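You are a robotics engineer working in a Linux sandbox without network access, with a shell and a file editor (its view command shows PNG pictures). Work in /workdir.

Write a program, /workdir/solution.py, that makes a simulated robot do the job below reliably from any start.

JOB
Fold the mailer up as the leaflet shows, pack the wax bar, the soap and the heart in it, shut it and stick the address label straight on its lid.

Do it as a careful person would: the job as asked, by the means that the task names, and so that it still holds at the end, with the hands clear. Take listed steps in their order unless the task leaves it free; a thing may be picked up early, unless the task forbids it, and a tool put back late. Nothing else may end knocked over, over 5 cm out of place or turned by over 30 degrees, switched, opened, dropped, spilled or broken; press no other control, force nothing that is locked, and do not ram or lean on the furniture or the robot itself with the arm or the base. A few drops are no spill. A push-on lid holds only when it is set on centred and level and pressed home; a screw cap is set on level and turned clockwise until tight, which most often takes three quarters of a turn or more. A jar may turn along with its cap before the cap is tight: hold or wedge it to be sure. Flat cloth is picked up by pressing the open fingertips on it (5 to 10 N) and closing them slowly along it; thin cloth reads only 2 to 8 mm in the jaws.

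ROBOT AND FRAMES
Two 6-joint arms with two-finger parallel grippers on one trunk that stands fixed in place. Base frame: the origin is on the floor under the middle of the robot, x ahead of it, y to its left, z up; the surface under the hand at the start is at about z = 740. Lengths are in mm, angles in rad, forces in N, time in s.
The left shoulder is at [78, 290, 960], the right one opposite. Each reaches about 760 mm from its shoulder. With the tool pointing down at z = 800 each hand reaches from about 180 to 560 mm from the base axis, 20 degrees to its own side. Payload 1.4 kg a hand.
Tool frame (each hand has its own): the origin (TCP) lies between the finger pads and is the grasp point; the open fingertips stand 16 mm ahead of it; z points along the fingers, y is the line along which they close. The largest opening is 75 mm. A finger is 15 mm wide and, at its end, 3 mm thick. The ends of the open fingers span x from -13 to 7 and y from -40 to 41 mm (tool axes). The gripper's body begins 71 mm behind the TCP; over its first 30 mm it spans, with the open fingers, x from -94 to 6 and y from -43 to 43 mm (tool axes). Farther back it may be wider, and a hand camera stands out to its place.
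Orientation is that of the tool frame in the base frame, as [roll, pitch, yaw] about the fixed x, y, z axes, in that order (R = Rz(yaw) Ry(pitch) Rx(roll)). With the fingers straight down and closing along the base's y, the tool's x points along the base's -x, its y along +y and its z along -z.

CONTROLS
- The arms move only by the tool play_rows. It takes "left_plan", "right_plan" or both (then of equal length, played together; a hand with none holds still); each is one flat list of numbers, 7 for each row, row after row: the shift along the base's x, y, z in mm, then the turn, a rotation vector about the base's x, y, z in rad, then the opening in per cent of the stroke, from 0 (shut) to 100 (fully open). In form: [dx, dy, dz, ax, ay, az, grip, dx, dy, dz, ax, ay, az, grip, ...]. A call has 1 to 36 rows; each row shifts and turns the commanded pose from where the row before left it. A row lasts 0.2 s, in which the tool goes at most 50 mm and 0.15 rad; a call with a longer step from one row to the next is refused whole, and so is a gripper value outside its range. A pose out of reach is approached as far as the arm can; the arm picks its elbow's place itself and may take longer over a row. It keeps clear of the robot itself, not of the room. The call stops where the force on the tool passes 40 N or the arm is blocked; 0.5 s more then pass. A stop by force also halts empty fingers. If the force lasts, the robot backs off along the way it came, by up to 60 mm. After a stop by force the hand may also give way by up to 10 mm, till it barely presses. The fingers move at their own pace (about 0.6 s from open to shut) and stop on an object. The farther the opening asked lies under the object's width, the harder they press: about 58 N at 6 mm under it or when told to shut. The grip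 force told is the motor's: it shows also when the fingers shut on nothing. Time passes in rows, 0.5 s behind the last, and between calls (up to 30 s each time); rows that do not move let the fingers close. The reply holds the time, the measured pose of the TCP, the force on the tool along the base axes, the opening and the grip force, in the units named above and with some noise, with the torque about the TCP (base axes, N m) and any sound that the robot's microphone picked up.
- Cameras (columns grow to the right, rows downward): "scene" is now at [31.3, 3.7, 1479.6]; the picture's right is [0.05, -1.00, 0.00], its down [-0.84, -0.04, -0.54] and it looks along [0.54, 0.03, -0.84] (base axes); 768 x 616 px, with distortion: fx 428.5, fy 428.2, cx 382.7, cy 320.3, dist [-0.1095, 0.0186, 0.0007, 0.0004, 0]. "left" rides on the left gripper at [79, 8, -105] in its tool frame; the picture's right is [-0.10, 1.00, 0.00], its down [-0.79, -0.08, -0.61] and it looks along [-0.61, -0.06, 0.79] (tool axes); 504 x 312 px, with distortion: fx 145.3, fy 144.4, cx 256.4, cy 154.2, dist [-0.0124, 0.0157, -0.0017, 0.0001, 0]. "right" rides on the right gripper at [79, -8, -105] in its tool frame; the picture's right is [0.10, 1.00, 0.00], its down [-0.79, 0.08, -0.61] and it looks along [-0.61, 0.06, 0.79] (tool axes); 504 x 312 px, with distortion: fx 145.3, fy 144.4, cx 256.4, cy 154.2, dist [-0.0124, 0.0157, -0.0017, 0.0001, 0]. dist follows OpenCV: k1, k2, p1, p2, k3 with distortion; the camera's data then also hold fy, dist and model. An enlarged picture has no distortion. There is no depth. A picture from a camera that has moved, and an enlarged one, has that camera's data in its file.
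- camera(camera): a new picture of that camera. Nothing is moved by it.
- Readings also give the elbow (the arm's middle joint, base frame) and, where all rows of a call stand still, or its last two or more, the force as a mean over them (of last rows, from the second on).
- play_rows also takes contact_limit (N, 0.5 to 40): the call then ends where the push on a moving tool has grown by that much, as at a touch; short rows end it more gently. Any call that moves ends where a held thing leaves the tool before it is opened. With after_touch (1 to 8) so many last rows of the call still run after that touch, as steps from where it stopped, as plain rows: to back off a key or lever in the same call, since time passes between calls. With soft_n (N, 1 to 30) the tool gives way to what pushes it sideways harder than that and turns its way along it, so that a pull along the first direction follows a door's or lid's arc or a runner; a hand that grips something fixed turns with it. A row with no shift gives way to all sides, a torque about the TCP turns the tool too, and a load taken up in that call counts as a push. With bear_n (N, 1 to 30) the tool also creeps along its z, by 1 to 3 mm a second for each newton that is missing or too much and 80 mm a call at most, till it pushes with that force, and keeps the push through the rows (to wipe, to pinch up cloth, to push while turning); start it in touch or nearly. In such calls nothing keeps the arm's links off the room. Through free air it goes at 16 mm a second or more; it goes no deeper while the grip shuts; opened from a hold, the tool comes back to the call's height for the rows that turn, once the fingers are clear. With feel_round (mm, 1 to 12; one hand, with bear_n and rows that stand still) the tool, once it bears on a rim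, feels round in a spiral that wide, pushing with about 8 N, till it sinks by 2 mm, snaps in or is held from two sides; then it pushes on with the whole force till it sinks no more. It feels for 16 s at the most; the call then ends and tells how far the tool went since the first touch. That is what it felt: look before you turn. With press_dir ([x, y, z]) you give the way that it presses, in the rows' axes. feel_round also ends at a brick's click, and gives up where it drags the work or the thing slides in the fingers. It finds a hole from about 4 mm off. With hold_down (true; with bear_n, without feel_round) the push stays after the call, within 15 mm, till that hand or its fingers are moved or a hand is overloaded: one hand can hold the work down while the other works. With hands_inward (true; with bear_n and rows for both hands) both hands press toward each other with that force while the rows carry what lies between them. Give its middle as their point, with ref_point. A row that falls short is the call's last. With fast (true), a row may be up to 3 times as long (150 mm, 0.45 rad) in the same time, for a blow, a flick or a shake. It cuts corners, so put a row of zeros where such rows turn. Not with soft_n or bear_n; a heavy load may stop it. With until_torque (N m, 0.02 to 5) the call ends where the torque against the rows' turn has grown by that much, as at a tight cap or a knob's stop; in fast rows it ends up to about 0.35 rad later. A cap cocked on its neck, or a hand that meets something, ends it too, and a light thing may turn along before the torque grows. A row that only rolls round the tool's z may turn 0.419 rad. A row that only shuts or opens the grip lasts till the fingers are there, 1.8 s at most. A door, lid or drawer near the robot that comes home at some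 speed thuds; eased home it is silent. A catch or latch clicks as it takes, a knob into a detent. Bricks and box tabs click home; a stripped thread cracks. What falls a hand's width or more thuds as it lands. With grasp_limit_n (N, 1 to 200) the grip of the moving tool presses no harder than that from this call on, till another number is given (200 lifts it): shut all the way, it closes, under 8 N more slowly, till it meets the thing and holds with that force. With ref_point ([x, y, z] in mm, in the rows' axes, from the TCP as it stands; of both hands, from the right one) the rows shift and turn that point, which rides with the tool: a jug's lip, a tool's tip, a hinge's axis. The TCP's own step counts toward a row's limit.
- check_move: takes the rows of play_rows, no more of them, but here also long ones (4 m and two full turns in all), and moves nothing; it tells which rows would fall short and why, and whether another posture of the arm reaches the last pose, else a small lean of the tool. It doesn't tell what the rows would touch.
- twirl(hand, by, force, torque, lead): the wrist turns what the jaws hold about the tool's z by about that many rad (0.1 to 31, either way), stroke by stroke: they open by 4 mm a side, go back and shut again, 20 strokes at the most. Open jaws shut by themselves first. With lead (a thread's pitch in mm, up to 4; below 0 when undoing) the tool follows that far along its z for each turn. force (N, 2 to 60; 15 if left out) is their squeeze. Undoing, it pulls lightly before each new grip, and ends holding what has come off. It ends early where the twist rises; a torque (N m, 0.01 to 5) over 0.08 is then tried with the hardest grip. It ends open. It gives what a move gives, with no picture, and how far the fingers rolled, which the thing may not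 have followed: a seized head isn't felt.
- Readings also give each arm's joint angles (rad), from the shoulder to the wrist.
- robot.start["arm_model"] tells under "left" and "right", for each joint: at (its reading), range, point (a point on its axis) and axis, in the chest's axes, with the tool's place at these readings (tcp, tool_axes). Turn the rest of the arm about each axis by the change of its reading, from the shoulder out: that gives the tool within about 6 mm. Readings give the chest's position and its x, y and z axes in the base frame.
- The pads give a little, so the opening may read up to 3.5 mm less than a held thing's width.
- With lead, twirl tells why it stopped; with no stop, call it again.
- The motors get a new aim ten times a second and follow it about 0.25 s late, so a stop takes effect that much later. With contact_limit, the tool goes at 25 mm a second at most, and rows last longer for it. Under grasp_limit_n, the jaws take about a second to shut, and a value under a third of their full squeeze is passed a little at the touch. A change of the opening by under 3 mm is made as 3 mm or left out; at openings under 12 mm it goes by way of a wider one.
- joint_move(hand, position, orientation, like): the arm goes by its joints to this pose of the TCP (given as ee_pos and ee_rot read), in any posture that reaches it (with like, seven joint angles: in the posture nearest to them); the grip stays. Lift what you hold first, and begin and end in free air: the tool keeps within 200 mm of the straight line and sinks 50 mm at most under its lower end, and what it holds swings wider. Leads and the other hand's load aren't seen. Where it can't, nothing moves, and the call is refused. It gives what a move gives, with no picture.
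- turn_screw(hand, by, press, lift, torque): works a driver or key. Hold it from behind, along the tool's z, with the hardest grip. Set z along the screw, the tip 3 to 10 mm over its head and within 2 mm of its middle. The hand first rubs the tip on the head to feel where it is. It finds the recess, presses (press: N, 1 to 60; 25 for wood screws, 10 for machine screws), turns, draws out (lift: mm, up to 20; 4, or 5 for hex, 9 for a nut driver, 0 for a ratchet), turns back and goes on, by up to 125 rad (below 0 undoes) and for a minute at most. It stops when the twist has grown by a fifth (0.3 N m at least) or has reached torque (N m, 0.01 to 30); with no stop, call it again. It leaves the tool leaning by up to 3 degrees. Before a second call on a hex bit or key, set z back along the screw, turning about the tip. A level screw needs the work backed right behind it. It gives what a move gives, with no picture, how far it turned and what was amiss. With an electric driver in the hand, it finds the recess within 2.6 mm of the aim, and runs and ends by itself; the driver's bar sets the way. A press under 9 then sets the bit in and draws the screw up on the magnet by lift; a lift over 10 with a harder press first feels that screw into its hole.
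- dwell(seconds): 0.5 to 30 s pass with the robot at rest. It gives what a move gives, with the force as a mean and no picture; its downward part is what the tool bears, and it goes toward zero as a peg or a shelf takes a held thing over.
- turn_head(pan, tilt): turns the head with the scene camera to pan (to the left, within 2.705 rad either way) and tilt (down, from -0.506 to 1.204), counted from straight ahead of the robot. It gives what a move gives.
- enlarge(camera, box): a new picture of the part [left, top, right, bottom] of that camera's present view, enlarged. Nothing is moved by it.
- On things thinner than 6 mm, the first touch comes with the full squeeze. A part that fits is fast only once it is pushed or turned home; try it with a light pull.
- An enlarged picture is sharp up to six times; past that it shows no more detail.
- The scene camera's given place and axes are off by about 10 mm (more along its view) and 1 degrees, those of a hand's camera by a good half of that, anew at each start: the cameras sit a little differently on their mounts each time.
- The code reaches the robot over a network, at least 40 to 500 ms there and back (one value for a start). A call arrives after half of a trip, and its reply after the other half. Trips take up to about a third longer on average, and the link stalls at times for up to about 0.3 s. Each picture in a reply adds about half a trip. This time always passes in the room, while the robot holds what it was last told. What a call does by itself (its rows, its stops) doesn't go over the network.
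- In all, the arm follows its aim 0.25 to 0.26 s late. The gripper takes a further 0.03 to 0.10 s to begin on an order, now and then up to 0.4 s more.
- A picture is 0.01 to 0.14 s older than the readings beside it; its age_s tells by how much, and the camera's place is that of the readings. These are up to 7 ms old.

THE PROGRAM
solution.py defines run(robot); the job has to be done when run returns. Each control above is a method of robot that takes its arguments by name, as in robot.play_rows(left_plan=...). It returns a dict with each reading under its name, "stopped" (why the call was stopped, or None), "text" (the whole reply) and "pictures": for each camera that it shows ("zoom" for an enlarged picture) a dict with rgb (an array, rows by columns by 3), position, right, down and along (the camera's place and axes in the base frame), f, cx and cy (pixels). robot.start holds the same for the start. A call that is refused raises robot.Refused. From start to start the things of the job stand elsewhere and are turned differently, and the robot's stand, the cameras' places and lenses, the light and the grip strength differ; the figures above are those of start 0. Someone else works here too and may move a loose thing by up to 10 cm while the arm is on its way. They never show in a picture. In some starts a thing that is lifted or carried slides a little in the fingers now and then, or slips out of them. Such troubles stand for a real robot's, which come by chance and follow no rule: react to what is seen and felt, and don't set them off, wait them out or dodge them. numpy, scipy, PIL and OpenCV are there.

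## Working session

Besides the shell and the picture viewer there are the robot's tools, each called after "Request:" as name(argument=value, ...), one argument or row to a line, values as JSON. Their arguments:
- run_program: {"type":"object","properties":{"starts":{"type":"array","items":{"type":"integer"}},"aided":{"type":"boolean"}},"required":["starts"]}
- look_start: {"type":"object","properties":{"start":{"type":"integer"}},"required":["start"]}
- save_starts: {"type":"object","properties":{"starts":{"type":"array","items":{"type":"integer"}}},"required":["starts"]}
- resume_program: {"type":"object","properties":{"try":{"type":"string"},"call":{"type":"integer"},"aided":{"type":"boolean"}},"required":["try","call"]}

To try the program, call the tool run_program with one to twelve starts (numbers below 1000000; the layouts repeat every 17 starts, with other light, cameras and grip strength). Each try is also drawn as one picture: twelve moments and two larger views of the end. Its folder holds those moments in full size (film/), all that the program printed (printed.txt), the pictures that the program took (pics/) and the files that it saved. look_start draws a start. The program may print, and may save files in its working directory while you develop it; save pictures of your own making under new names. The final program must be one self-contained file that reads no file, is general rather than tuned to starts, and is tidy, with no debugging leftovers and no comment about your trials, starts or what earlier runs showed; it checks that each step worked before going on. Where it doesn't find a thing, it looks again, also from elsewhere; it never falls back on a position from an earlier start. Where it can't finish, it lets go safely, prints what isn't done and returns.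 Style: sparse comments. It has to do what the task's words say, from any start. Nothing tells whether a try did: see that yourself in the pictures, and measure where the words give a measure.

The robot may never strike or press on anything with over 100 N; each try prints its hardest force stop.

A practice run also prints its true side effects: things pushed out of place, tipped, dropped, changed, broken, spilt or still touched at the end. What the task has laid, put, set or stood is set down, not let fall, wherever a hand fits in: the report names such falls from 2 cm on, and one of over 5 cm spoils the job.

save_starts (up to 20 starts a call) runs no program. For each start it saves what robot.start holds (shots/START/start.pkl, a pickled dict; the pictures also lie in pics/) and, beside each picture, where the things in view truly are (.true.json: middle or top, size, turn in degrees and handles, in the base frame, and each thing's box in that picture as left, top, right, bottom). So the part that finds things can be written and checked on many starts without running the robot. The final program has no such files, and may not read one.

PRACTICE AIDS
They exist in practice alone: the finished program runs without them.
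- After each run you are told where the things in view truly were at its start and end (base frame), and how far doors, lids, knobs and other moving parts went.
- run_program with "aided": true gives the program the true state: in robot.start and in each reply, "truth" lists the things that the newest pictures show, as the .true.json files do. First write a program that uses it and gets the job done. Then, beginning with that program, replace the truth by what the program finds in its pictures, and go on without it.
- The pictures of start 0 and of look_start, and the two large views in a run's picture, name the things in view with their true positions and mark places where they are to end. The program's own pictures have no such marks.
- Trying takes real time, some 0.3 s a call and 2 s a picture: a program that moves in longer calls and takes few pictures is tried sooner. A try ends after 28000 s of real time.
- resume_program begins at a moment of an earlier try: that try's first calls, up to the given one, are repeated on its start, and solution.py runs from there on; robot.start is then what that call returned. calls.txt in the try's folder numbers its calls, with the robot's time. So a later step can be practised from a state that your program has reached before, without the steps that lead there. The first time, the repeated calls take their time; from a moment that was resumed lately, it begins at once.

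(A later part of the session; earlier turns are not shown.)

```bash
cd /workdir; cat src/bench.py src/rig.py
```

```text
def backed(t, back, up=0.0):
    return shifted(t @ pose((0, 0, -back)), up * Z)


def about(crease, angle):
    return crease @ pose((0, 0, 0), turn(Y, -angle)) @ inv(crease)


def curve(x, table):
    values = np.array(list(table.values()), float)
    return np.apply_along_axis(lambda column: np.interp(x, list(table), column), 0, values)


class Bench:
    """The mailer as last seen, and the hands' ways told in its coordinates. With side -1, left and right are swapped."""

    def __init__(self, rig, mailer, edge):
        self.rig, self.mailer, self.edge = rig, mailer, edge
        self.turn_to(R)

    def turn_to(self, hand):
        self.worker, self.holder, self.side = hand, OTHER[hand], -SIDE[hand]

    def way(self, p, lean, force=(0, 0, 0), gap=0.0, off=(0, 0, 0)):
        s, place = self.side, self.mailer.place
        t = hand_pose(vec(s, 1, 1) * p, s * lean[0], lean[1], 90 + s * (lean[2] - 90))
        return Way(place @ t @ pose(-vec(1, s, 1) * off), gap, place[:3, :3] @ (vec(s, 1, 1) * force))

    def name(self, part):
        return part if part in PANELS else self.worker + " " + part

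    def on(self, part, p, angles=None):
        """The point p of the flat blank, and the part's inward normal, with the creases at these angles."""
        flip = vec(self.side, 1, 1)
        t = Mailer(np.eye(4), self.mailer.angle | {self.name(n): a for n, a in (angles or {}).items()}).poses()[self.name(part)]
        return flip * apply(t, flip * p), flip * t[:3, 2]

    def push(self, part, angles, p, lean, force=0.0, **more):
        """The fingertips at the point p of a part as it stands at these angles, pushing it on."""
        point, normal = self.on(part, p, angles)
        return self.way(point, lean, force * normal, **more)

    def fold(self, hand, ways, hold=4.0):
        """Pushes along the ways, adding force across the tool where the fingertips are pushed aside. Tells how far they fell short."""
        rig, extra = self.rig, np.zeros(3)
        for way in ways:
            rig.move({hand: Way(way.t, way.gap, way.force + extra)}, 6)
            miss, axis = way.t[:3, 3] - rig.tip(hand), way.t[:3, 2]
            extra = 0.75 * extra + 0.06 * (miss - axis * (miss @ axis))
            extra *= min(1.0, 2.5 / np.linalg.norm(extra))
            if DEEP: rig.close_up(rig.tip(hand), 80); show(rig, 'fold ' + angles(rig.robot)[0], self.mailer.place, [hand])
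        if hold:
            rig.heard(rig.robot.dwell(seconds=hold))
        return (way.t[:3, 3] - rig.tip(hand)) @ unit(way.force)

    def go(self, hand, way, load=0):
        """Takes the hand, with a load of that radius, through free air to the way, round the mailer, the other arm and what stands about."""
        rig, arm = self.rig, self.rig.arm[hand]
        other = Shape(rig.arm[OTHER[hand]], rig.at(OTHER[hand]), rig.width(OTHER[hand]))
        dots, gap = self.mailer.dots()[::2], max(way.gap, rig.way[hand].gap, rig.width(hand))
        dots = dots[dots[:, 2] > TABLE + 8] if (dots[:, 2] > TABLE + 8).any() else dots[:1]

        def room(q):
            shape = Shape(arm, arm.tip(q), gap)
            balls = shape.balls()
            low = balls[:, 2] - balls[:, 3] - TABLE
            stands = np.minimum(np.maximum(balls[:, 1] - balls[:, 3] + 260, low - 80), self.edge + 500 - balls[:, 0] - balls[:, 3])
            near = min(shape.distance(dots).min(), np.linalg.norm(dots - shape.t[:3, 3], axis=1).min() - load)
            return vec(near, shape.apart(other) - 10, shape.off_trunk(), low.min() - 15, stands.min())

        start, end = (np.clip(arm.joints(t)[0], Q_MIN + 0.02, Q_MAX - 0.02) for t in (rig.way[hand].t, way.t))
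        near = [np.minimum(room(q), 22) - 2 for q in (start, end)]
        dice, best = np.random.RandomState(0), (-1e9, None)
        for i in range(80):
            bend = dice.randn(2, 6) * 0.35 + dice.randn(6) * 0.5 + (0, -0.9, -0.6, 0.9, 0, 0)
            vias = start + (end - start) * np.sort(dice.rand(2, 1), 0) + bend * min(i * 0.03, 0.6)
            path = [start, *np.clip(vias, Q_MIN + 0.1, Q_MAX - 0.1), end] if i else [start, end]
            worst = 0.0
            for q in (a + (b - a) * s for a, b in zip(path, path[1:]) for s in np.linspace(1, 0, int(np.abs(b - a).max() * 10) + 2)[:-1]):
                wanted = np.minimum(np.minimum(*[n + 25 * np.abs(q - e).max() for n, e in zip(near, (start, end))]), 20)
                worst = min(worst, (room(q) - wanted).min())
                if worst <= best[0]:
                    break
            best = max(best, (worst, path), key=lambda b: b[0])
            if worst == 0:
                break
        if i: log('go', hand, i, best[0])
        return rig.travel({hand: [Way(arm.tip(q), way.gap) for q in best[1][1:-1]] + [way]}, holding=load > 0)

    def press(self, hand, p, lean, force, gap=0.0):
        """Holds the mailer down at p with the shut fingers."""
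        down = self.way(p, lean, gap=gap)
        self.go(hand, Way(backed(down.t, 20, 60), gap))
        self.rig.move({hand: backed(down.t, 6, 10)})
        self.rig.move({hand: [down, Way(force=-force * Z)]}, 8)

    def leave(self, hand, back=20, up=60, gap=None):
        rig = self.rig
        here = rig.at(hand)
        rig.way[hand] = Way(here, rig.way[hand].gap, rig.force(hand))
        rig.move({hand: [here, Way(gap=gap), backed(here, 12), backed(here, back), backed(here, back, up)]}, 25)

    def park(self, *hands):
        for hand in hands or HANDS:
            self.go(hand, Way(PARK[hand], 0))

    def look(self, *creases, radius=260):
        """Finds the mailer's place and the angles of the given creases, each within its range, anew."""
        rig = self.rig
        view = rig.close_up(apply(self.mailer.place, (0, 30, 60)), radius)
        hidden = arm_mask(view, shapes_now(rig))

        groups = [[self.name(n) for n in c[0].split("+")] for c in creases]

        def fit(mailer):
            mailer = fit_mailer([(view, hidden)], mailer, [], (14, 8))[0]
            for i, (_, *angles) in enumerate(creases):
                mailer = scan_crease(view, hidden, mailer, groups[i], angles, sum(groups[i + 1:], []))
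            return fit_mailer([(view, hidden)], mailer, sum(groups, []))

        best = fit(self.mailer)
        if best[1] < 0.7:
            best = max(best, fit(search_mailer(view, hidden, self.mailer)), key=lambda b: b[1])
        self.mailer, share = best
        log('look', share, brief(self.mailer), *angles(rig.robot)); keep(overlay(view, self.mailer, hidden))
        return self.mailer.angle

    def carry(self, hand, place, tilt=np.eye(4)):
        """Slides the mailer, held in the hand, to another place and tilts it there. Gives the hand's pose without the tilt."""
        rig, start = self.rig, self.mailer.place
        held = inv(start) @ rig.way[hand].t
        rig.move({hand: [blend(start, place, s) @ held for s in np.linspace(0, 1, 5)] + [place @ tilt @ held]}, 12)
        self.mailer = Mailer(place, self.mailer.angle)
        return place @ held


# Hand poses are those of the fingertips' end, 16 mm ahead of the TCP.
TIP = pose((0, 0, 16.0))
DEG = math.pi / 180
PARK = {h: pose((240, 450 * SIDE[h], 960), turn(Z, 35 * SIDE[h]) @ DOWN) for h in HANDS}


class GiveUp(Exception):
    pass


def frame(z, y):
    z = unit(z)
    y = unit(y - z * np.dot(y, z))
    return np.column_stack([np.cross(y, z), y, z])


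def blend(a, b, s):
    return pose(a[:3, 3] * (1 - s) + b[:3, 3] * s, rot(rotvec(b[:3, :3] @ a[:3, :3].T) * s) @ a[:3, :3])


def shifted(t, d):
    return pose(t[:3, 3] + d, t[:3, :3])


class Arm:
    """One arm's true kinematics: joint offsets, sag, the base's and the camera's mounting."""

    SPREAD = vec(1, 2, 2, 5, 2, 1.5, 25, 6, 10, 1, 1, 1, 5, 5, 5, 0.7, 0.7, 0.7, 0.1, 0.1, 0.3, 0.5)
    EXPECTED = np.concatenate([np.zeros(18), (0.03, -0.05, 0.5, 1.0)])

    def __init__(self, hand):
        self.hand = hand
        self.x = self.EXPECTED.copy()
        self.mount = None
        self.shots = []
        self.tip_ray = None

    def load(self, q):
        t, p, a = chain(self.hand, q)
        masses = ((1.2, (p[1] + p[2]) / 2), (1.0, (p[2] + p[3]) / 2), (0.45, p[4]), (0.4, p[5]), (0.7, apply(t, (-40, 0, -90))))
        m, c = vec(*[m for m, _ in masses]), vec(*[c for _, c in masses])
        return vec(*[9.81e-3 * np.cross(m[j - 1:] @ (c[j - 1:] - p[j]), -Z) @ a[j] for j in range(1, 5)])

    def base(self, x):
        foot = pose((60, 300 * SIDE[self.hand], 919))
        return foot @ nudge(np.concatenate([x[6:9], x[9:12] * DEG])) @ inv(foot)

    def slack(self, x, load):
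        return (x[:6] + np.concatenate([[0], x[18:22] * load, [0]])) * DEG

    def tip(self, q, x=None, load=None):
        x = self.x if x is None else x
        return self.base(x) @ chain(self.hand, q + self.slack(x, self.load(q) if load is None else load))[0] @ TIP

    def lens(self, x=None):
        x = self.x if x is None else x
        return self.mount @ nudge(np.concatenate([x[12:15], x[15:18] * DEG]))

    def joints(self, t):
        """Joint readings that put the fingertips at t, and the room left to the joints' limits."""
        q, room = solve_arm(self.hand, inv(self.base(self.x)) @ t @ inv(TIP))
        q = q - self.slack(self.x, self.load(q))
        return q, min(room + 0.1 if room > -0.1 and q[2] > 0.25 else room, (q - Q_MIN).min(), (Q_MAX - q).min())

    def lever(self, q):
        """Joint torques in N m for each newton that the fingertips exert."""
        t, p, a = chain(self.hand, q)
        return np.cross(a, (t @ TIP)[:3, 3] - p) / 1000

    def fit(self):
        def error(x):
            lens, out = self.lens(x), [0.5 * (x - self.EXPECTED) / self.SPREAD]
            for q, load, seen, _ in self.shots:
                t, s = self.tip(q, x, load), seen @ inv(lens)
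                out += [t[:3, 3] - s[:3, 3], cv2.Rodrigues(t[:3, :3] @ s[:3, :3].T)[0].ravel() * 3 / DEG]
            if self.tip_ray is not None:
                v = apply(inv(lens), (5.5, 0, 0))
                out.append((v[:2] - self.tip_ray * v[2]) * (3, 1))
            return np.concatenate(out)

        fit = optimize.least_squares(error, self.x, loss="soft_l1", x_scale=self.SPREAD, max_nfev=12)
        self.x = fit.x
        return np.linalg.norm(fit.fun[22:22 + 6 * len(self.shots)].reshape(-1, 6), axis=1)


class Way:
    """A point on a hand's path: the fingertips' pose, the gap of the jaws and the force to exert."""

    def __init__(self, t=None, gap=None, force=(0, 0, 0)):
        self.t, self.gap, self.force = t, gap, np.asarray(force, float)

    def after(self, last):
        return Way(last.t if self.t is None else self.t, last.gap if self.gap is None else self.gap, self.force)


class Rig:
    """Moves both hands to true poses and takes pictures whose cameras are placed truly."""

    GAIN = vec(80, 80, 80, 10, 10, 10)
    FLEX = vec(0, 0.03, 0.03, 0.7, 0.9, 0.9) * DEG
    STICTION = vec(0.2, 0.3, 0.3, 0.22, 0.2, 0.2) * DEG

    def __init__(self, robot):
        self.robot = robot
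        self.reply = robot.start
        self.arm = {h: Arm(h) for h in HANDS}
        self.way, self.sent, self.aim, self.lead = {}, {}, {}, {}
        self.scene_fix = np.eye(4)
        self.scene = None
        self.sounds = ""
        for h in HANDS:
            self.rest(h, self.width(h))
            self.arm[h].mount = inv(self.reading(h) @ TIP) @ View(robot.start["pictures"][h]).given

    def rest(self, hand, gap):
        self.way[hand], self.sent[hand] = Way(self.at(hand), gap), self.reading(hand)
        self.aim[hand], self.lead[hand] = self.joints(hand), np.zeros(6)

    def reading(self, hand):
        return pose(self.reply[hand + "_ee_pos"], Rotation.from_euler("xyz", self.reply[hand + "_ee_rot"]).as_matrix())

    def joints(self, hand):
        return solve_arm(hand, self.reading(hand))[0]

    def at(self, hand):
        q = self.joints(hand)
        return self.arm[hand].tip(q - self.FLEX * self.GAIN * (self.aim.get(hand, q) - q))

    def tip(self, hand):
        return self.at(hand)[:3, 3]

    def width(self, hand):
        return self.reply[hand + "_grip_width"]

    def force(self, hand):
        """What the fingertips exert, from how far the joints trail their aim."""
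        q = self.joints(hand)
        return np.linalg.lstsq(self.arm[hand].lever(q) / self.GAIN[:, None], self.aim[hand] - q, rcond=None)[0]

    def legs(self, paths):
        paths = {h: p if isinstance(p, list) else [p] for h, p in paths.items() if p is not None}
        here = {h: self.way[h] for h in paths}
        for i in range(max(map(len, paths.values()))):
            ways = {h: p[min(i, len(p) - 1)] for h, p in paths.items()}
            there = {h: (w if isinstance(w, Way) else Way(w)).after(here[h]) for h, w in ways.items()}
            yield here, there
            here = there

    def move(self, paths, step=30.0, **options):
        """Goes straight from point to point of each hand's path, by step mm a row. Tells whether it got to the end."""
        rows = []
        for here, there in self.legs(paths):
            n = max(max(np.linalg.norm(b.t[:3, 3] - here[h].t[:3, 3]) / step, np.linalg.norm(b.force - here[h].force) / 3,
                        np.linalg.norm(rotvec(b.t[:3, :3] @ here[h].t[:3, :3].T)) / min(0.13, 0.03 + 0.007 * step))
                    for h, b in there.items())
            n = max(1, math.ceil(n - 1e-6))
            for s in np.arange(1, n + 1) / n:
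                rows.append({h: Way(blend(here[h].t, b.t, s), here[h].gap * (1 - s) + b.gap * s, here[h].force * (1 - s) + b.force * s)
                             for h, b in there.items()})
        return self.play(rows, **options)

    def travel(self, paths, **options):
        """Goes through free air from point to point by the joints, so that every pose on the way can be reached."""
        rows = []
        for here, there in self.legs(paths):
            ends = {h: [np.clip(self.arm[h].joints(w[h].t)[0], Q_MIN + 0.02, Q_MAX - 0.02) for w in (here, there)] for h in here}
            n = math.ceil(max(np.abs((b - a) / (0.09, 0.1, 0.1, 0.12, 0.12, 0.13)).max() for a, b in ends.values()) + 1e-6)
            for s in np.arange(1, n + 1) / n:
                rows.append({h: Way(self.arm[h].tip(a + (b - a) * s), there[h].gap) for h, (a, b) in ends.items()})
        return self.play(rows, **options)

    def play(self, rows, holding=False, **options):
        """Plays the rows. Card that yields in the jaws is told as a loss too: that ends the rows only when holding."""
        hands, steps = list(rows[0]), []
        sent, aim, lead = dict(self.sent), dict(self.aim), dict(self.lead)
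        for number, row in enumerate(rows):
            last, d = dict(sent), {}
            for h, way in row.items():
                q = self.arm[h].joints(way.t)[0]
                q = q + self.arm[h].lever(q) @ way.force * (1 / self.GAIN + self.FLEX)
                q = np.clip(q, Q_MIN + 0.015, Q_MAX - 0.015)
                aim[h], lead[h] = q, np.clip(lead[h] + 2 * (q - aim[h]), -self.STICTION, self.STICTION)
                sent[h] = chain(h, q + lead[h])[0]
                d[h] = np.concatenate([sent[h][:3, 3] - last[h][:3, 3], rotvec(sent[h][:3, :3] @ last[h][:3, :3].T)])
            n = math.ceil(max(max(np.linalg.norm(v[:3]) / 49, np.linalg.norm(v[3:]) / 0.147, 1e-3) for v in d.values()))
            steps += [(number, {h: (d[h] / n, row[h], blend(last[h], sent[h], (k + 1) / n), aim[h], lead[h]) for h in hands}) for k in range(n)]
        for i in range(0, len(steps), 36):
            numbers, part = zip(*steps[i:i + 36])
            plans = {h + "_plan": [float(v) for s in part for v in (*s[h][0], np.clip(s[h][1].gap / 0.75, 0, 100))] for h in hands}
            self.heard(self.robot.play_rows(**plans, **options))
            for h in hands:
                _, self.way[h], self.sent[h], self.aim[h], self.lead[h] = part[-1][h]
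            stopped = self.reply["stopped"] or ""
            if stopped or "out of reach" in self.reply["text"]:
                for h in hands:
                    self.rest(h, self.way[h].gap)
                at = re.search(r"in row (\d+)", stopped)
                if holding or not at or "left the tool" not in stopped:
                    return False
                return self.play(rows[numbers[min(int(at[1]), len(numbers)) - 1] + 1:] or rows[-1:], len(rows) == 1, **options)
        return True

    def settle(self, hand, target, within=1.0, axes=np.eye(3), tries=3):
        """Shifts the aim until the fingertips are at the target along the given axes."""
        for _ in range(tries):
            miss = (target - self.tip(hand)) @ axes.T @ axes
            if np.linalg.norm(miss) < within:
                break
            way = self.way[hand]
            self.move({hand: Way(shifted(way.t, 0.8 * miss), force=way.force)})

    def heard(self, reply):
        self.reply = reply
        self.sounds += " ".join(s for s in reply["text"].split("\n") if "click" in s or "thud" in s)

    def grip(self, hand, gap, **options):
        self.move({hand: Way(gap=gap, force=self.way[hand].force)}, **options)

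    def scene_view(self):
        self.scene = View(self.robot.camera(camera="scene")["pictures"]["scene"])
        self.scene.pose = self.scene.given @ self.scene_fix
        return self.scene

    def close_up(self, point, radius):
        s = self.scene
        uv = s.project(point)
        half = radius * s.f[0] / np.linalg.norm(point - s.pose[:3, 3]) * vec(1, s.h / s.w)
        box = np.clip(np.concatenate([uv - half, uv + half]), 0, (s.w, s.h, s.w, s.h))
        view = View(self.robot.enlarge(camera="scene", box=[int(v) for v in box])["pictures"]["zoom"])
        view.pose = s.pose
        return view

    def hand_view(self, hand, box=None):
        if box is None:
            view = View(self.robot.camera(camera=hand)["pictures"][hand])
        else:
            view = View(self.robot.enlarge(camera=hand, box=box)["pictures"]["zoom"])
        view.pose = self.at(hand) @ self.arm[hand].lens()
        return view

    def look_at(self, point):
        d = point - vec(30, 0, 1480)
        pan, tilt = math.atan2(d[1], d[0]), math.atan2(-d[2], math.hypot(d[0], d[1]))
        self.heard(self.robot.turn_head(pan=pan, tilt=min(tilt, 1.2)))
        return self.scene_view()
```

```bash
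cd /workdir; cat src/goods.py src/shut.py src/label.py
```

```text
HEART = vec(*[(25.5 * math.sin(t) ** 3, 4 + 1.59 * np.dot((13, -5, -2, -1), np.cos(t * np.arange(1, 5)))) for t in np.linspace(0, 2 * math.pi, 32)])
GOODS = {"wax bar": flat_outline(vec((45, -20.5), (45, 20.5))), "soap": flat_outline(vec((34, -23.5), (34, 23.5))), "heart": HEART}
# Where the jaws take each thing: their middle in its frame, the bearing across them, and the width between them.
GRASPS = {"wax bar": [(0, 0, 0, 41)], "soap": [(0, 0, 0, 47)], "heart": [(0, 9, 90, 51), (-6.5, 3.3, 46, 45), (6.5, 3.3, -46, 45)]}
THICK = 16.0


def colours(view):
    """Masks of each thing's colour, of its paper band and of the bare table, told apart by how they differ from the table."""
    r, g, b = np.log(np.moveaxis(cv2.GaussianBlur(view.rgb, (3, 3), 0), -1, 0) + 8.0)
    u, v = (d - np.median(d[view.wood] if view.wood.any() else d) for d in (r - g, b - g))
    own = {"wax bar": (v > 0.5) & (v + 2 * u > 0.45) & (u < 0.2), "soap": (u < -0.04) & (u > -0.35) & (v < -0.13), "heart": u > 0.4}
    return own, (v > 0.2) & (np.abs(u + 0.2) < 0.2), (np.abs(u) < 0.1) & (np.abs(v) < 0.13) | view.teal


def find_good(view, hidden, name, near, reach, edge):
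    """The thing's place within reach of the point near on the level where it lies, or None."""
    own, paper, bare = colours(view)
    vote = np.where(own[name], 1.0, np.where(bare | np.any(list(own.values()), 0), -1.0, 0.3 * paper)) * (1 - hidden)
    cell, k = 1.5, 46

    def ground(image, middle, n):
        grid = middle + cell * np.moveaxis(np.mgrid[-n:n + 1, -n:n + 1, :1], 0, -1)[:, :, 0]
        return grid, view.sample(image, view.project(grid))

    grid, seen = ground(own[name] * (1 - hidden), near + THICK / 2 * Z, int(reach / cell))
    seen = cv2.GaussianBlur(np.float32(seen * (grid[..., 0] > edge)), (0, 0), 15)
    middle = grid[np.unravel_index(seen.argmax(), seen.shape)]
    grid, seen = ground(vote, middle, k + 26)
    ray = middle - view.pose[:3, 3]
    best = (0, None)
    for yaw in range(0, 360 if name == "heart" else 180, 3):
        shape = np.zeros((2 * k + 1,) * 2, np.uint8)
        for z in np.linspace(-0.45, 0.45, 4) * THICK:
            outline = GOODS[name] @ turn(Z, yaw)[:2, :2].T + z * ray[:2] / ray[2]
            cv2.fillPoly(shape, [np.int32((outline / cell + k)[:, ::-1] * 16)], 1, shift=4)
        score = cv2.matchTemplate(seen, np.float32(shape), cv2.TM_CCORR)
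        i, j = np.unravel_index(score.argmax(), score.shape)
        best = max(best, (score[i, j], level(*grid[i + k, j + k, :2], yaw, near[2])), key=lambda b: b[0])
    share = best[0] * cell ** 2 / cv2.contourArea(np.float32(GOODS[name]))
    log('good', name, share, best[1] is not None and (best[1][:2, 3], round(yaw_of(best[1]))))
    return best[1] if share > 0.42 else None


def see_goods(b, names):
    """Finds the things on the table, where need be with the left hand's camera."""
    rig, middle = b.rig, vec(b.edge + 250, 290, TABLE)
    view = rig.close_up(middle, 380)
    hidden = arm_mask(view, shapes_now(rig)); keep(view.rgb)
    found = {n: find_good(view, hidden, n, middle, 310, b.edge - 30) for n in names}
    for x, y, spin in ((400, 300, 180), (380, 120, 200), (300, 420, 160), (420, -60, 160)):
        missing = [n for n in names if found[n] is None]
        if missing:
            b.go(L, Way(hand_pose((x, y, TABLE + 230), -10, 0, spin), 75))
            view = rig.hand_view(L)
            hidden = arm_mask(view, shapes_now(rig))
            found |= {n: find_good(view, hidden, n, vec(x + 60, y, TABLE), 260, b.edge - 30) for n in missing}
    for n in names:
        if found[n] is None:
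            raise GiveUp(f"the {n} is not to be seen")
    return found


def grasp_pose(grip, lean, tilt=0):
    """The hand at a level frame whose y runs from jaw to jaw, leaning toward its camera."""
    return grip @ hand_pose((-lean / 11, 0, 6 + abs(tilt) / 3), lean, tilt, 0)


def leeway(b, t):
    shapes = [Shape(b.rig.arm[L], shifted(t, up * Z), 70) for up in (0, 50)]
    return min(min(100 * s.room - 12, s.off_trunk() - 12, s.off_table() - 5) for s in shapes)


def grasps(b, name, place, others, leans):
    """The ways in which the left hand can take the thing, the best first: its grip in the thing's frame, width, lean and tilt."""
    ways = []
    for (x, y, bearing, width), flip, lean, tilt in itertools.product(GRASPS[name], (0, 180), leans, (0, -8, 8)):
        grip = level(x, y, bearing + flip, 0)
        room = leeway(b, grasp_pose(place @ grip, lean, tilt))
        jaws = apply(place @ grip, [(0, s * (width / 2 + 12), 0) for s in (1, -1)])
        free = min([np.linalg.norm(apply(p, np.column_stack([GOODS[n], 0 * GOODS[n][:, 0]]))[:, None] - jaws, axis=-1).min() for n, p in others.items()] + [20])
        if room > 0:
            ways.append((min(room, 12) + free - abs(tilt) - abs(lean - 15) / 5, (grip, width, lean, tilt)))
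    return [way for _, way in sorted(ways, key=lambda w: -w[0])]


def pick(b, name, place, grip, width, lean, tilt):
    """Takes the thing and lifts it a little. Tells whether it is in the jaws."""
    rig, gap = b.rig, min(width + 24, 72)
    b.go(L, Way(backed(grasp_pose(place @ grip, lean, tilt), 25, 35), gap))
    view = rig.hand_view(L, [130, 50, 380, 205]); keep(view.rgb)
    seen = find_good(view, arm_mask(view, shapes_now(rig)[:1]), name, place[:3, 3], 50, b.edge - 30)
    if seen is None:
        return False
    if name != "heart" and seen[:3, 0] @ place[:3, 0] < 0:
        seen = seen @ level(0, 0, 180, 0)
    if np.linalg.norm(seen[:3, 3] - place[:3, 3]) > 25 or abs(wrap(yaw_of(seen) - yaw_of(place))) > 20:
        return False
    low = grasp_pose(seen @ grip, lean, tilt)
    rig.move({L: [shifted(low, 25 * Z), low]}, 10)
    rig.settle(L, low[:3, 3], 1.5, tries=2)
    rig.grip(L, 0, grasp_limit_n=GRIP)
    if abs(rig.width(L) - width) < 7 and rig.move({L: shifted(low, 30 * Z)}, 10, holding=True) and abs(rig.width(L) - width) < 7:
        return True
    log('pick failed', rig.width(L))
    b.leave(L, 15, 50, gap)
    return False


def set_down(b, t, width):
    rig = b.rig
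    rig.move({L: [shifted(t, 6 * Z), shifted(t, -0.5 * Z)]}, 6)
    rig.move({L: [Way(gap=width + 7)] * 3})


def in_the_way(p):
    return p[1] < 325 or p[1] < 440 and 250 < p[0] < 520


def park_good(b, name, found):
    """Puts the thing down where the folding leaves it alone and the hand can take it again for packing."""
    rig, place, others = b.rig, found[name], {n: p for n, p in found.items() if n != name}
    spots = [vec(x, y, TABLE) for x, y in ((560, 450), (565, 350), (470, 462), (370, 462), (270, 455), (620, 400), (232, 350))]
    spots = [p for p in spots if p[0] > b.edge + 45 and all(np.linalg.norm(p - o[:3, 3]) > 88 for o in others.values())]
    for way, spot, swing in itertools.product(grasps(b, name, place, others, (-25, -10, 5, 15, 25, 35)), spots, (0, -40, 40, -80, 80)):
        goal = level(*spot[:2], math.degrees(math.atan2(300 - spot[1], 60 - spot[0])) + swing)
        there = grasp_pose(goal, *way[2:])
        if min(leeway(b, there), leeway(b, grasp_pose(goal, PACK_LEAN))) > 4:
            break
    else:
        raise GiveUp(f"the {name} is out of reach")
    log('park', name, way[1:], spot, swing)
    if pick(b, name, place, *way):
        if rig.travel({L: [shifted(rig.way[L].t, 12 * Z), shifted(there, 42 * Z)]}, holding=True):
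            set_down(b, there, way[1])
        b.leave(L, 15, 50, way[1] + 16)
    b.park(L)


def clear_goods(b):
    for _ in range(8):
        found = see_goods(b, GOODS)
        left = [n for n, p in found.items() if in_the_way(p[:3, 3])]
        if not left:
            return
        park_good(b, max(left, key=lambda n: found[n][1, 3]), found)
    raise GiveUp("the goods can't be moved out of the way")


PACK_LEAN = 36


def packed(b):
    """The things whose colour shows on the mailer's floor, with their places in it."""
    view = b.rig.close_up(apply(b.mailer.place, (0, 0, 20)), 330); keep(view.rgb)
    own, grid = colours(view)[0], np.mgrid[-86:87:2, -56:57:2, 14:15].reshape(3, -1).T
    uv = view.project(apply(b.mailer.place, grid))
    seen = {n: grid[view.sample(own[n], uv) > 0.5] for n in GOODS}
    log('packed', {n: (len(p), p.mean(0)[:2] if len(p) else 0) for n, p in seen.items()})
    return {n: p.mean(0) for n, p in seen.items() if len(p) > 70}


def pack_good(b, name, x, found):
    rig, others = b.rig, {n: p for n, p in found.items() if n != name}
    ways = [way for way in grasps(b, name, found[name], others, (PACK_LEAN,)) if way[3] == 0]
    if not ways:
        return park_good(b, name, found)

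    def inside(x, up=0.0, back=0.0):
        return backed(grasp_pose(b.mailer.place @ level(x, 4, -90, CARD + up), PACK_LEAN, -x / 6), back)

    width = ways[0][1]
    if pick(b, name, found[name], *ways[0]):
        if b.go(L, Way(inside(x / 2, 35, 95), 0), 50) and rig.move({L: [inside(x, 35, 20), inside(x, 22)]}, 15, holding=True):
            set_down(b, inside(x), width); S(b, name, rad=150)
            rig.move({L: inside(x, 24)}, 10)
            if name == "soap":
                rig.move({L: [Way(inside(-2, 24), 0)] * 4 + [inside(-2)] + [Way(gap=g) for g in range(8, 67, 8)] + [Way(gap=66)] * 2}, 10)
                rig.move({L: [Way(gap=56), inside(-2, 24)]}, 10); S(b, 'spread', rad=150)
            rig.move({L: [inside(0, 35, 20), inside(0, 35, 95)]}, 20)
    b.park(L)


def pack(b):
    """Sets the wax bar and the soap down side by side, parts them with the jaws and sets the heart between them."""
    for _ in range(10):
        b.look()
        inside = packed(b)
        left = [n for n in GOODS if n not in inside]
        if not left:
            return
        pack_good(b, left[0], {"wax bar": -35, "soap": 33, "heart": -2}[left[0]], see_goods(b, left))
    raise GiveUp("the goods don't stay in the mailer")


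def fold_tuck(b):
    rig, hand, a = b.rig, b.worker, b.mailer.angle
    flat = inv(b.mailer.bent({"back": 90, "lid": 0, "tuck": 0}).poses()["tuck"]) @ b.way((50, 59, 211), (50, 0, 0)).t

    def at(tuck, lid=0.0):
        return b.mailer.bent({"tuck": tuck, "lid": a["lid"] + lid}).poses()["tuck"] @ flat

    b.go(hand, Way(backed(at(a["tuck"]), 30, 15), 40))
    rig.move({hand: at(a["tuck"])}, 12)
    rig.grip(hand, 0, grasp_limit_n=25); Q(b, 'pinch', (0, 40, 190))
    rig.move({hand: [at(tuck, -tuck / 12) for tuck in np.linspace(a["tuck"], 93, 8)]}, 10)
    rig.heard(rig.robot.dwell(seconds=3)); Q(b, 'over', (0, 40, 190)); S(b, 'over', (0, 20, 130))
    rig.move({hand: [at(75, -3), at(50)]}, 12); Q(b, 'back', (0, 40, 190))
    b.leave(hand, 35, 15, gap=40)
    a["tuck"] = 45


def fold_wing(b, most=158):
    rig, hand = b.rig, b.worker

    def at(angle, force=0.0):
        return b.push("wing", {"wing": angle}, (133, 184, -2), (57, curve(angle, {-25: 8, 0: 12, 30: 10, 120: -20, 155: -38}), 0), force)

    before = at(-25)
    b.go(hand, Way(backed(before.t, 45, 15), 0))
    rig.move({hand: [before, at(0, 1.5)]}, 12)
    b.fold(hand, [at(a, curve(a, {75: 3.4, 100: 1.9})) for a in (*range(15, most - 7, 15), most)]); S(b, 'wing', (0, 20, 130))
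    rig.move({hand: [at(a) for a in (most - 12, 120, 95)] + [backed(at(80).t, 30, 10)]}, 14); Q(b, 'rest', (87 * b.side, 30, 130))
    b.mailer.angle[b.name("wing")] = 90


def shut_lid(b):
    """Takes the corner of lid and tuck between the fingers and leads it down until the tuck is behind the front wall."""
    rig, hand = b.rig, b.worker

    def corner(lid, tuck, on_lid, on_tuck, force=0.0):
        angles = {"lid": lid, "tuck": tuck}
        rear, normal = b.on("lid", (10, 236.9 - on_lid, 0), angles)
        front = b.on("tuck", (10, 236.9 + on_tuck, 0), angles)[0]
        gap = np.linalg.norm(rear - front)
        way = b.way((rear + front) / 2, (22, 0, 0), force * (normal + np.cross(X, normal)), gap)
        _, dy, dz = rear - front
        way.t = pose(way.t[:3, 3], turn(b.mailer.place[:3, 0], math.degrees(math.atan2(dz, dy))) @ way.t[:3, :3])
        way.angles = angles
        return way

    def pressing(lid, force):
        return b.push("lid", {"lid": lid, "tuck": 100}, (10, 205, 0), (22, -20, 0), force, gap=62, off=(0, -31, 0))

    lid = b.mailer.angle["lid"]
    first = corner(lid, 112, 22, 40)
    steps = [b.push("tuck", {"tuck": a}, (10, 277, -1), (26, 4, 0), f, gap=60, off=(0, 30, 0)) for a, f in ((30, 0), (55, 1), (80, 2), (100, 2.5))]
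    b.go(hand, Way(backed(steps[0].t, 10, 10), 60))
    rig.move({hand: steps}, 8)
    rig.move({hand: [Way(first.t, first.gap, -2.5 * Z)]}, 8); Q(b, 'corner', (0, 40, 180))
    table = {0: (112, 22, 40), 30: (113, 30, 36), 55: (117, 34, 33), 70: (115, 34, 25)}
    b.fold(hand, [corner(a, *curve(a, table), 2.3) for a in (*np.linspace(lid, 60, 7)[1:], 66, 70)], 0)
    rig.move({hand: [pressing(a, f) for a, f in ((70, 2.5), (70, 2.5), (80, 3.5), (90, 4))]}, 6); Q(b, 'down', (0, -50, 60))
    for f in (8, 14):
        rig.move({hand: Way(force=-f * Z)}); Q(b, 'f', (0, -50, 60))
    rig.heard(rig.robot.dwell(seconds=3))
    b.leave(hand); Q(b, 'off', (0, -50, 60))
    b.mailer = b.mailer.bent({'lid': 91, 'tuck': 89})


LABEL = flat_outline(vec((32, -42), (32, 42)))
FEEDER_TOP = 815.0


def whiteness(view, blot):
    return cv2.morphologyEx(view.rgb.min(2), cv2.MORPH_CLOSE, np.ones((blot, blot), np.uint8)).astype(np.float32)


def search_label(view, hidden, middle, reach, yaws):
    """Where on the level of middle a white label stands out most from the ground round it, and by how much."""
    cell, k = 2.5, 29
    n = int(reach / cell) + k
    grid = middle + cell * np.moveaxis(np.mgrid[-n:n + 1, -n:n + 1, :1], 0, -1)[:, :, 0]
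    uv = view.project(grid)
    white = np.log(view.sample(whiteness(view, 3), uv, 90) + 15)
    white[view.sample(hidden, uv) > 0.5] = np.log(90)
    best = (-1e9, None)
    for yaw in yaws:
        inner, outer = (cv2.fillPoly(np.zeros((2 * k + 1,) * 2, np.uint8), [np.int32((p @ turn(Z, yaw)[:2, :2].T / cell + k)[:, ::-1] * 16)], 1, shift=4)
                        for p in (LABEL, LABEL + 12 * np.sign(LABEL)))
        outer[inner > 0] = 0
        score = cv2.matchTemplate(white.astype(np.float32), np.float32(inner / inner.sum() - outer / outer.sum()), cv2.TM_CCORR)
        i, j = np.unravel_index(score.argmax(), score.shape)
        best = max(best, (score[i, j], pose(grid[i + k, j + k], turn(Z, yaw))), key=lambda b: b[0])
    return best[1], best[0]


def fit_label(view, hidden, place, spread, reaches=(14, 8, 4, 2, 2)):
    """Fits the label's pose, free to change by about spread (mm and degrees); gives it with the share of its rim that fits."""
    rim, along = (np.column_stack([p, np.zeros(len(p))]) for p in along_polygon(LABEL, 2.0))
    scale = view.f[0] / np.linalg.norm(place[:3, 3] - view.pose[:3, 3])
    white, x = whiteness(view, int(3 * scale) | 1), np.zeros(6)

    def model(x):
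        return place @ nudge(x * spread * np.repeat((1, DEG), 3))

    for reach in scale * vec(*reaches) / 1.5:
        uv = view.project(apply(model(x), rim))
        normal = view.project(apply(model(x), rim + np.cross(along, Z))) - uv
        side = view.project(apply(model(x), rim + along)) - uv
        across = side[:, ::-1] * (1, -1) / (np.linalg.norm(side, axis=1, keepdims=True) + 1e-9)
        normal = across * np.sign((across * normal).sum(1, keepdims=True))
        s = np.arange(-reach - 2, reach + 2.01, 0.25)
        line = ndimage.gaussian_filter1d(view.sample(white, uv[:, None] + s[None, :, None] * normal[:, None]), 2, axis=1)
        drop = (line[:, :-16] - line[:, 16:]) * np.minimum(line[:, :-16] / np.percentile(line, 85), 1) ** 3
        uv = uv + s[8 + drop.argmax(1), None] * normal
        free = view.inside(uv, 4) & (view.sample(hidden, uv) < 0.5)
        ok = free & (drop.max(1) > 0.2 * np.percentile(line, 85))

        def error(x):
            return np.concatenate([((view.project(apply(model(x), rim)) - uv) * normal).sum(1) * ok, 0.3 * x])

        fit = optimize.least_squares(error, x, loss="cauchy", f_scale=max(reach / 4, 0.7), max_nfev=15)
        x = fit.x
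    return model(x), (ok & (np.abs(fit.fun[:-6]) < max(1.2, 0.7 * scale))).sum() / max(free.sum(), 50)


def find_label(rig):
    view = rig.close_up(vec(450, -420, FEEDER_TOP), 300)
    hidden = arm_mask(view, shapes_now(rig))
    place, contrast = search_label(view, hidden, vec(450, -420, FEEDER_TOP), 230, range(-180, 0, 4))
    view = rig.close_up(place[:3, 3], 110)
    place, share = fit_label(view, arm_mask(view, shapes_now(rig)), place, vec(10, 10, 0, 0, 0, 10))
    log('label', place[:3, 3], yaw_of(place), contrast, share)
    return place


def label_pinch(slant, roll, pitch=45, depth=14):
    """The hand's pose in the label's frame when it holds the label's near end."""
    return pose((0, depth - 42, 0), turn(X, -pitch) @ frame(turn(Z, slant) @ Y, roll * Z))


def take_label(b):
    rig, arm = b.rig, b.rig.arm[R]
    place = find_label(rig)

    def merit(choice):
        shapes = [Shape(arm, backed(place @ label_pinch(*choice), back), 34) for back in (0, 50)]
        return min(min(s.room * 100, s.off_trunk(), 25) for s in shapes) - 0.2 * abs(choice[0])

    choice = max(((slant, roll) for slant in range(-30, 31, 5) for roll in (1, -1)), key=merit); log(choice, merit(choice))
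    b.go(R, Way(backed(place @ label_pinch(*choice), 45, 10), 34))
    view = rig.hand_view(R, [150, 60, 360, 190]); keep(view.rgb)
    place, share = fit_label(view, arm_mask(view, shapes_now(rig)[1:]), place, vec(10, 10, 3, 0, 0, 5))
    log('label', place[:3, 3], yaw_of(place), share)
    pinch = place @ label_pinch(*choice)
    rig.move({R: [backed(pinch, 25), pinch]}, 6)
    rig.settle(R, pinch[:3, 3])
    low = rig.way[R].t
    rig.move({R: [Way(shifted(low, 12 * s * Z), 34 * (1 - s)) for s in (0.2, 0.4, 0.6, 0.8, 1, 1, 1)]}, grasp_limit_n=GRIP)
    rig.move({R: [shifted(low, 30 * Z), shifted(low, 90 * Z)]}, 6); LS(b, place, 'up', False)
    return inv(label_pinch(*choice, 0, 9))


def stick_label(b, held):
    rig = b.rig
    goal = b.mailer.place @ pose((20, 0, 64))

    def hanging(up, pitch=32):
        return goal @ pose((0, 42, up), turn(X, -pitch)) @ pose((0, -42, 0)) @ inv(held)

    def lying(up=0.0, back=0.0):
        return goal @ pose((0, -16 - back, up), turn(X, -28)) @ pose((0, 16, 0)) @ inv(held)

    def finger(x, y, up=0.0, force=0.0):
        return Way(goal @ hand_pose((x, y, up), -30, 8, 170), 0, -force * Z)

    b.go(R, Way(hanging(50), 0), 85)
    rig.move({R: hanging(20)}, 10)
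    view = rig.close_up(goal[:3, 3] + 30 * Z, 130)
    seen, share = fit_label(view, arm_mask(view, shapes_now(rig)), rig.at(R) @ held, vec(5, 5, 1, 4, 1, 5)); keep(view.rgb)
    log('in hand', share, (inv(rig.at(R) @ held) @ seen)[:3, 3], rotvec((inv(rig.at(R) @ held) @ seen)[:3, :3]) / DEG)
    held = inv(rig.at(R)) @ seen
    rig.move({R: [hanging(8), hanging(0)]}, 4)
    rig.move({R: lying(1)}, 4); LS(b, goal, 'lying', False)
    b.go(L, Way(backed(finger(0, 22).t, 20, 30), 0))
    rig.move({L: [finger(0, 22, 6), finger(0, 22), finger(0, 22, 0, 7)]}, 6)
    end = rig.way[R].t
    rig.move({R: [Way(end @ pose((0, 6 * np.sign(end[2, 1]), 0)), 14)] * 3})
    rig.move({R: [shifted(rig.way[R].t, -back * goal[:3, 1] + up * Z) for back, up in ((25, 0), (50, 30))]}, 4); LS(b, goal, 'off', False)
    b.park(R)
    rig.move({L: [finger(0, 22), finger(0, 22, 8)]}, 8)
    for x, y in ((0, -10), (0, -34), (-22, -34), (-22, 0), (-22, 34), (0, 34), (22, 34), (22, 0), (22, -34)):
        rig.move({L: [finger(x, y, 8), finger(x, y), finger(x, y, 0, 6), finger(x, y), finger(x, y, 8)]}, 12)
    b.leave(L); b.park(L); S(b, 'end', rad=150)
```

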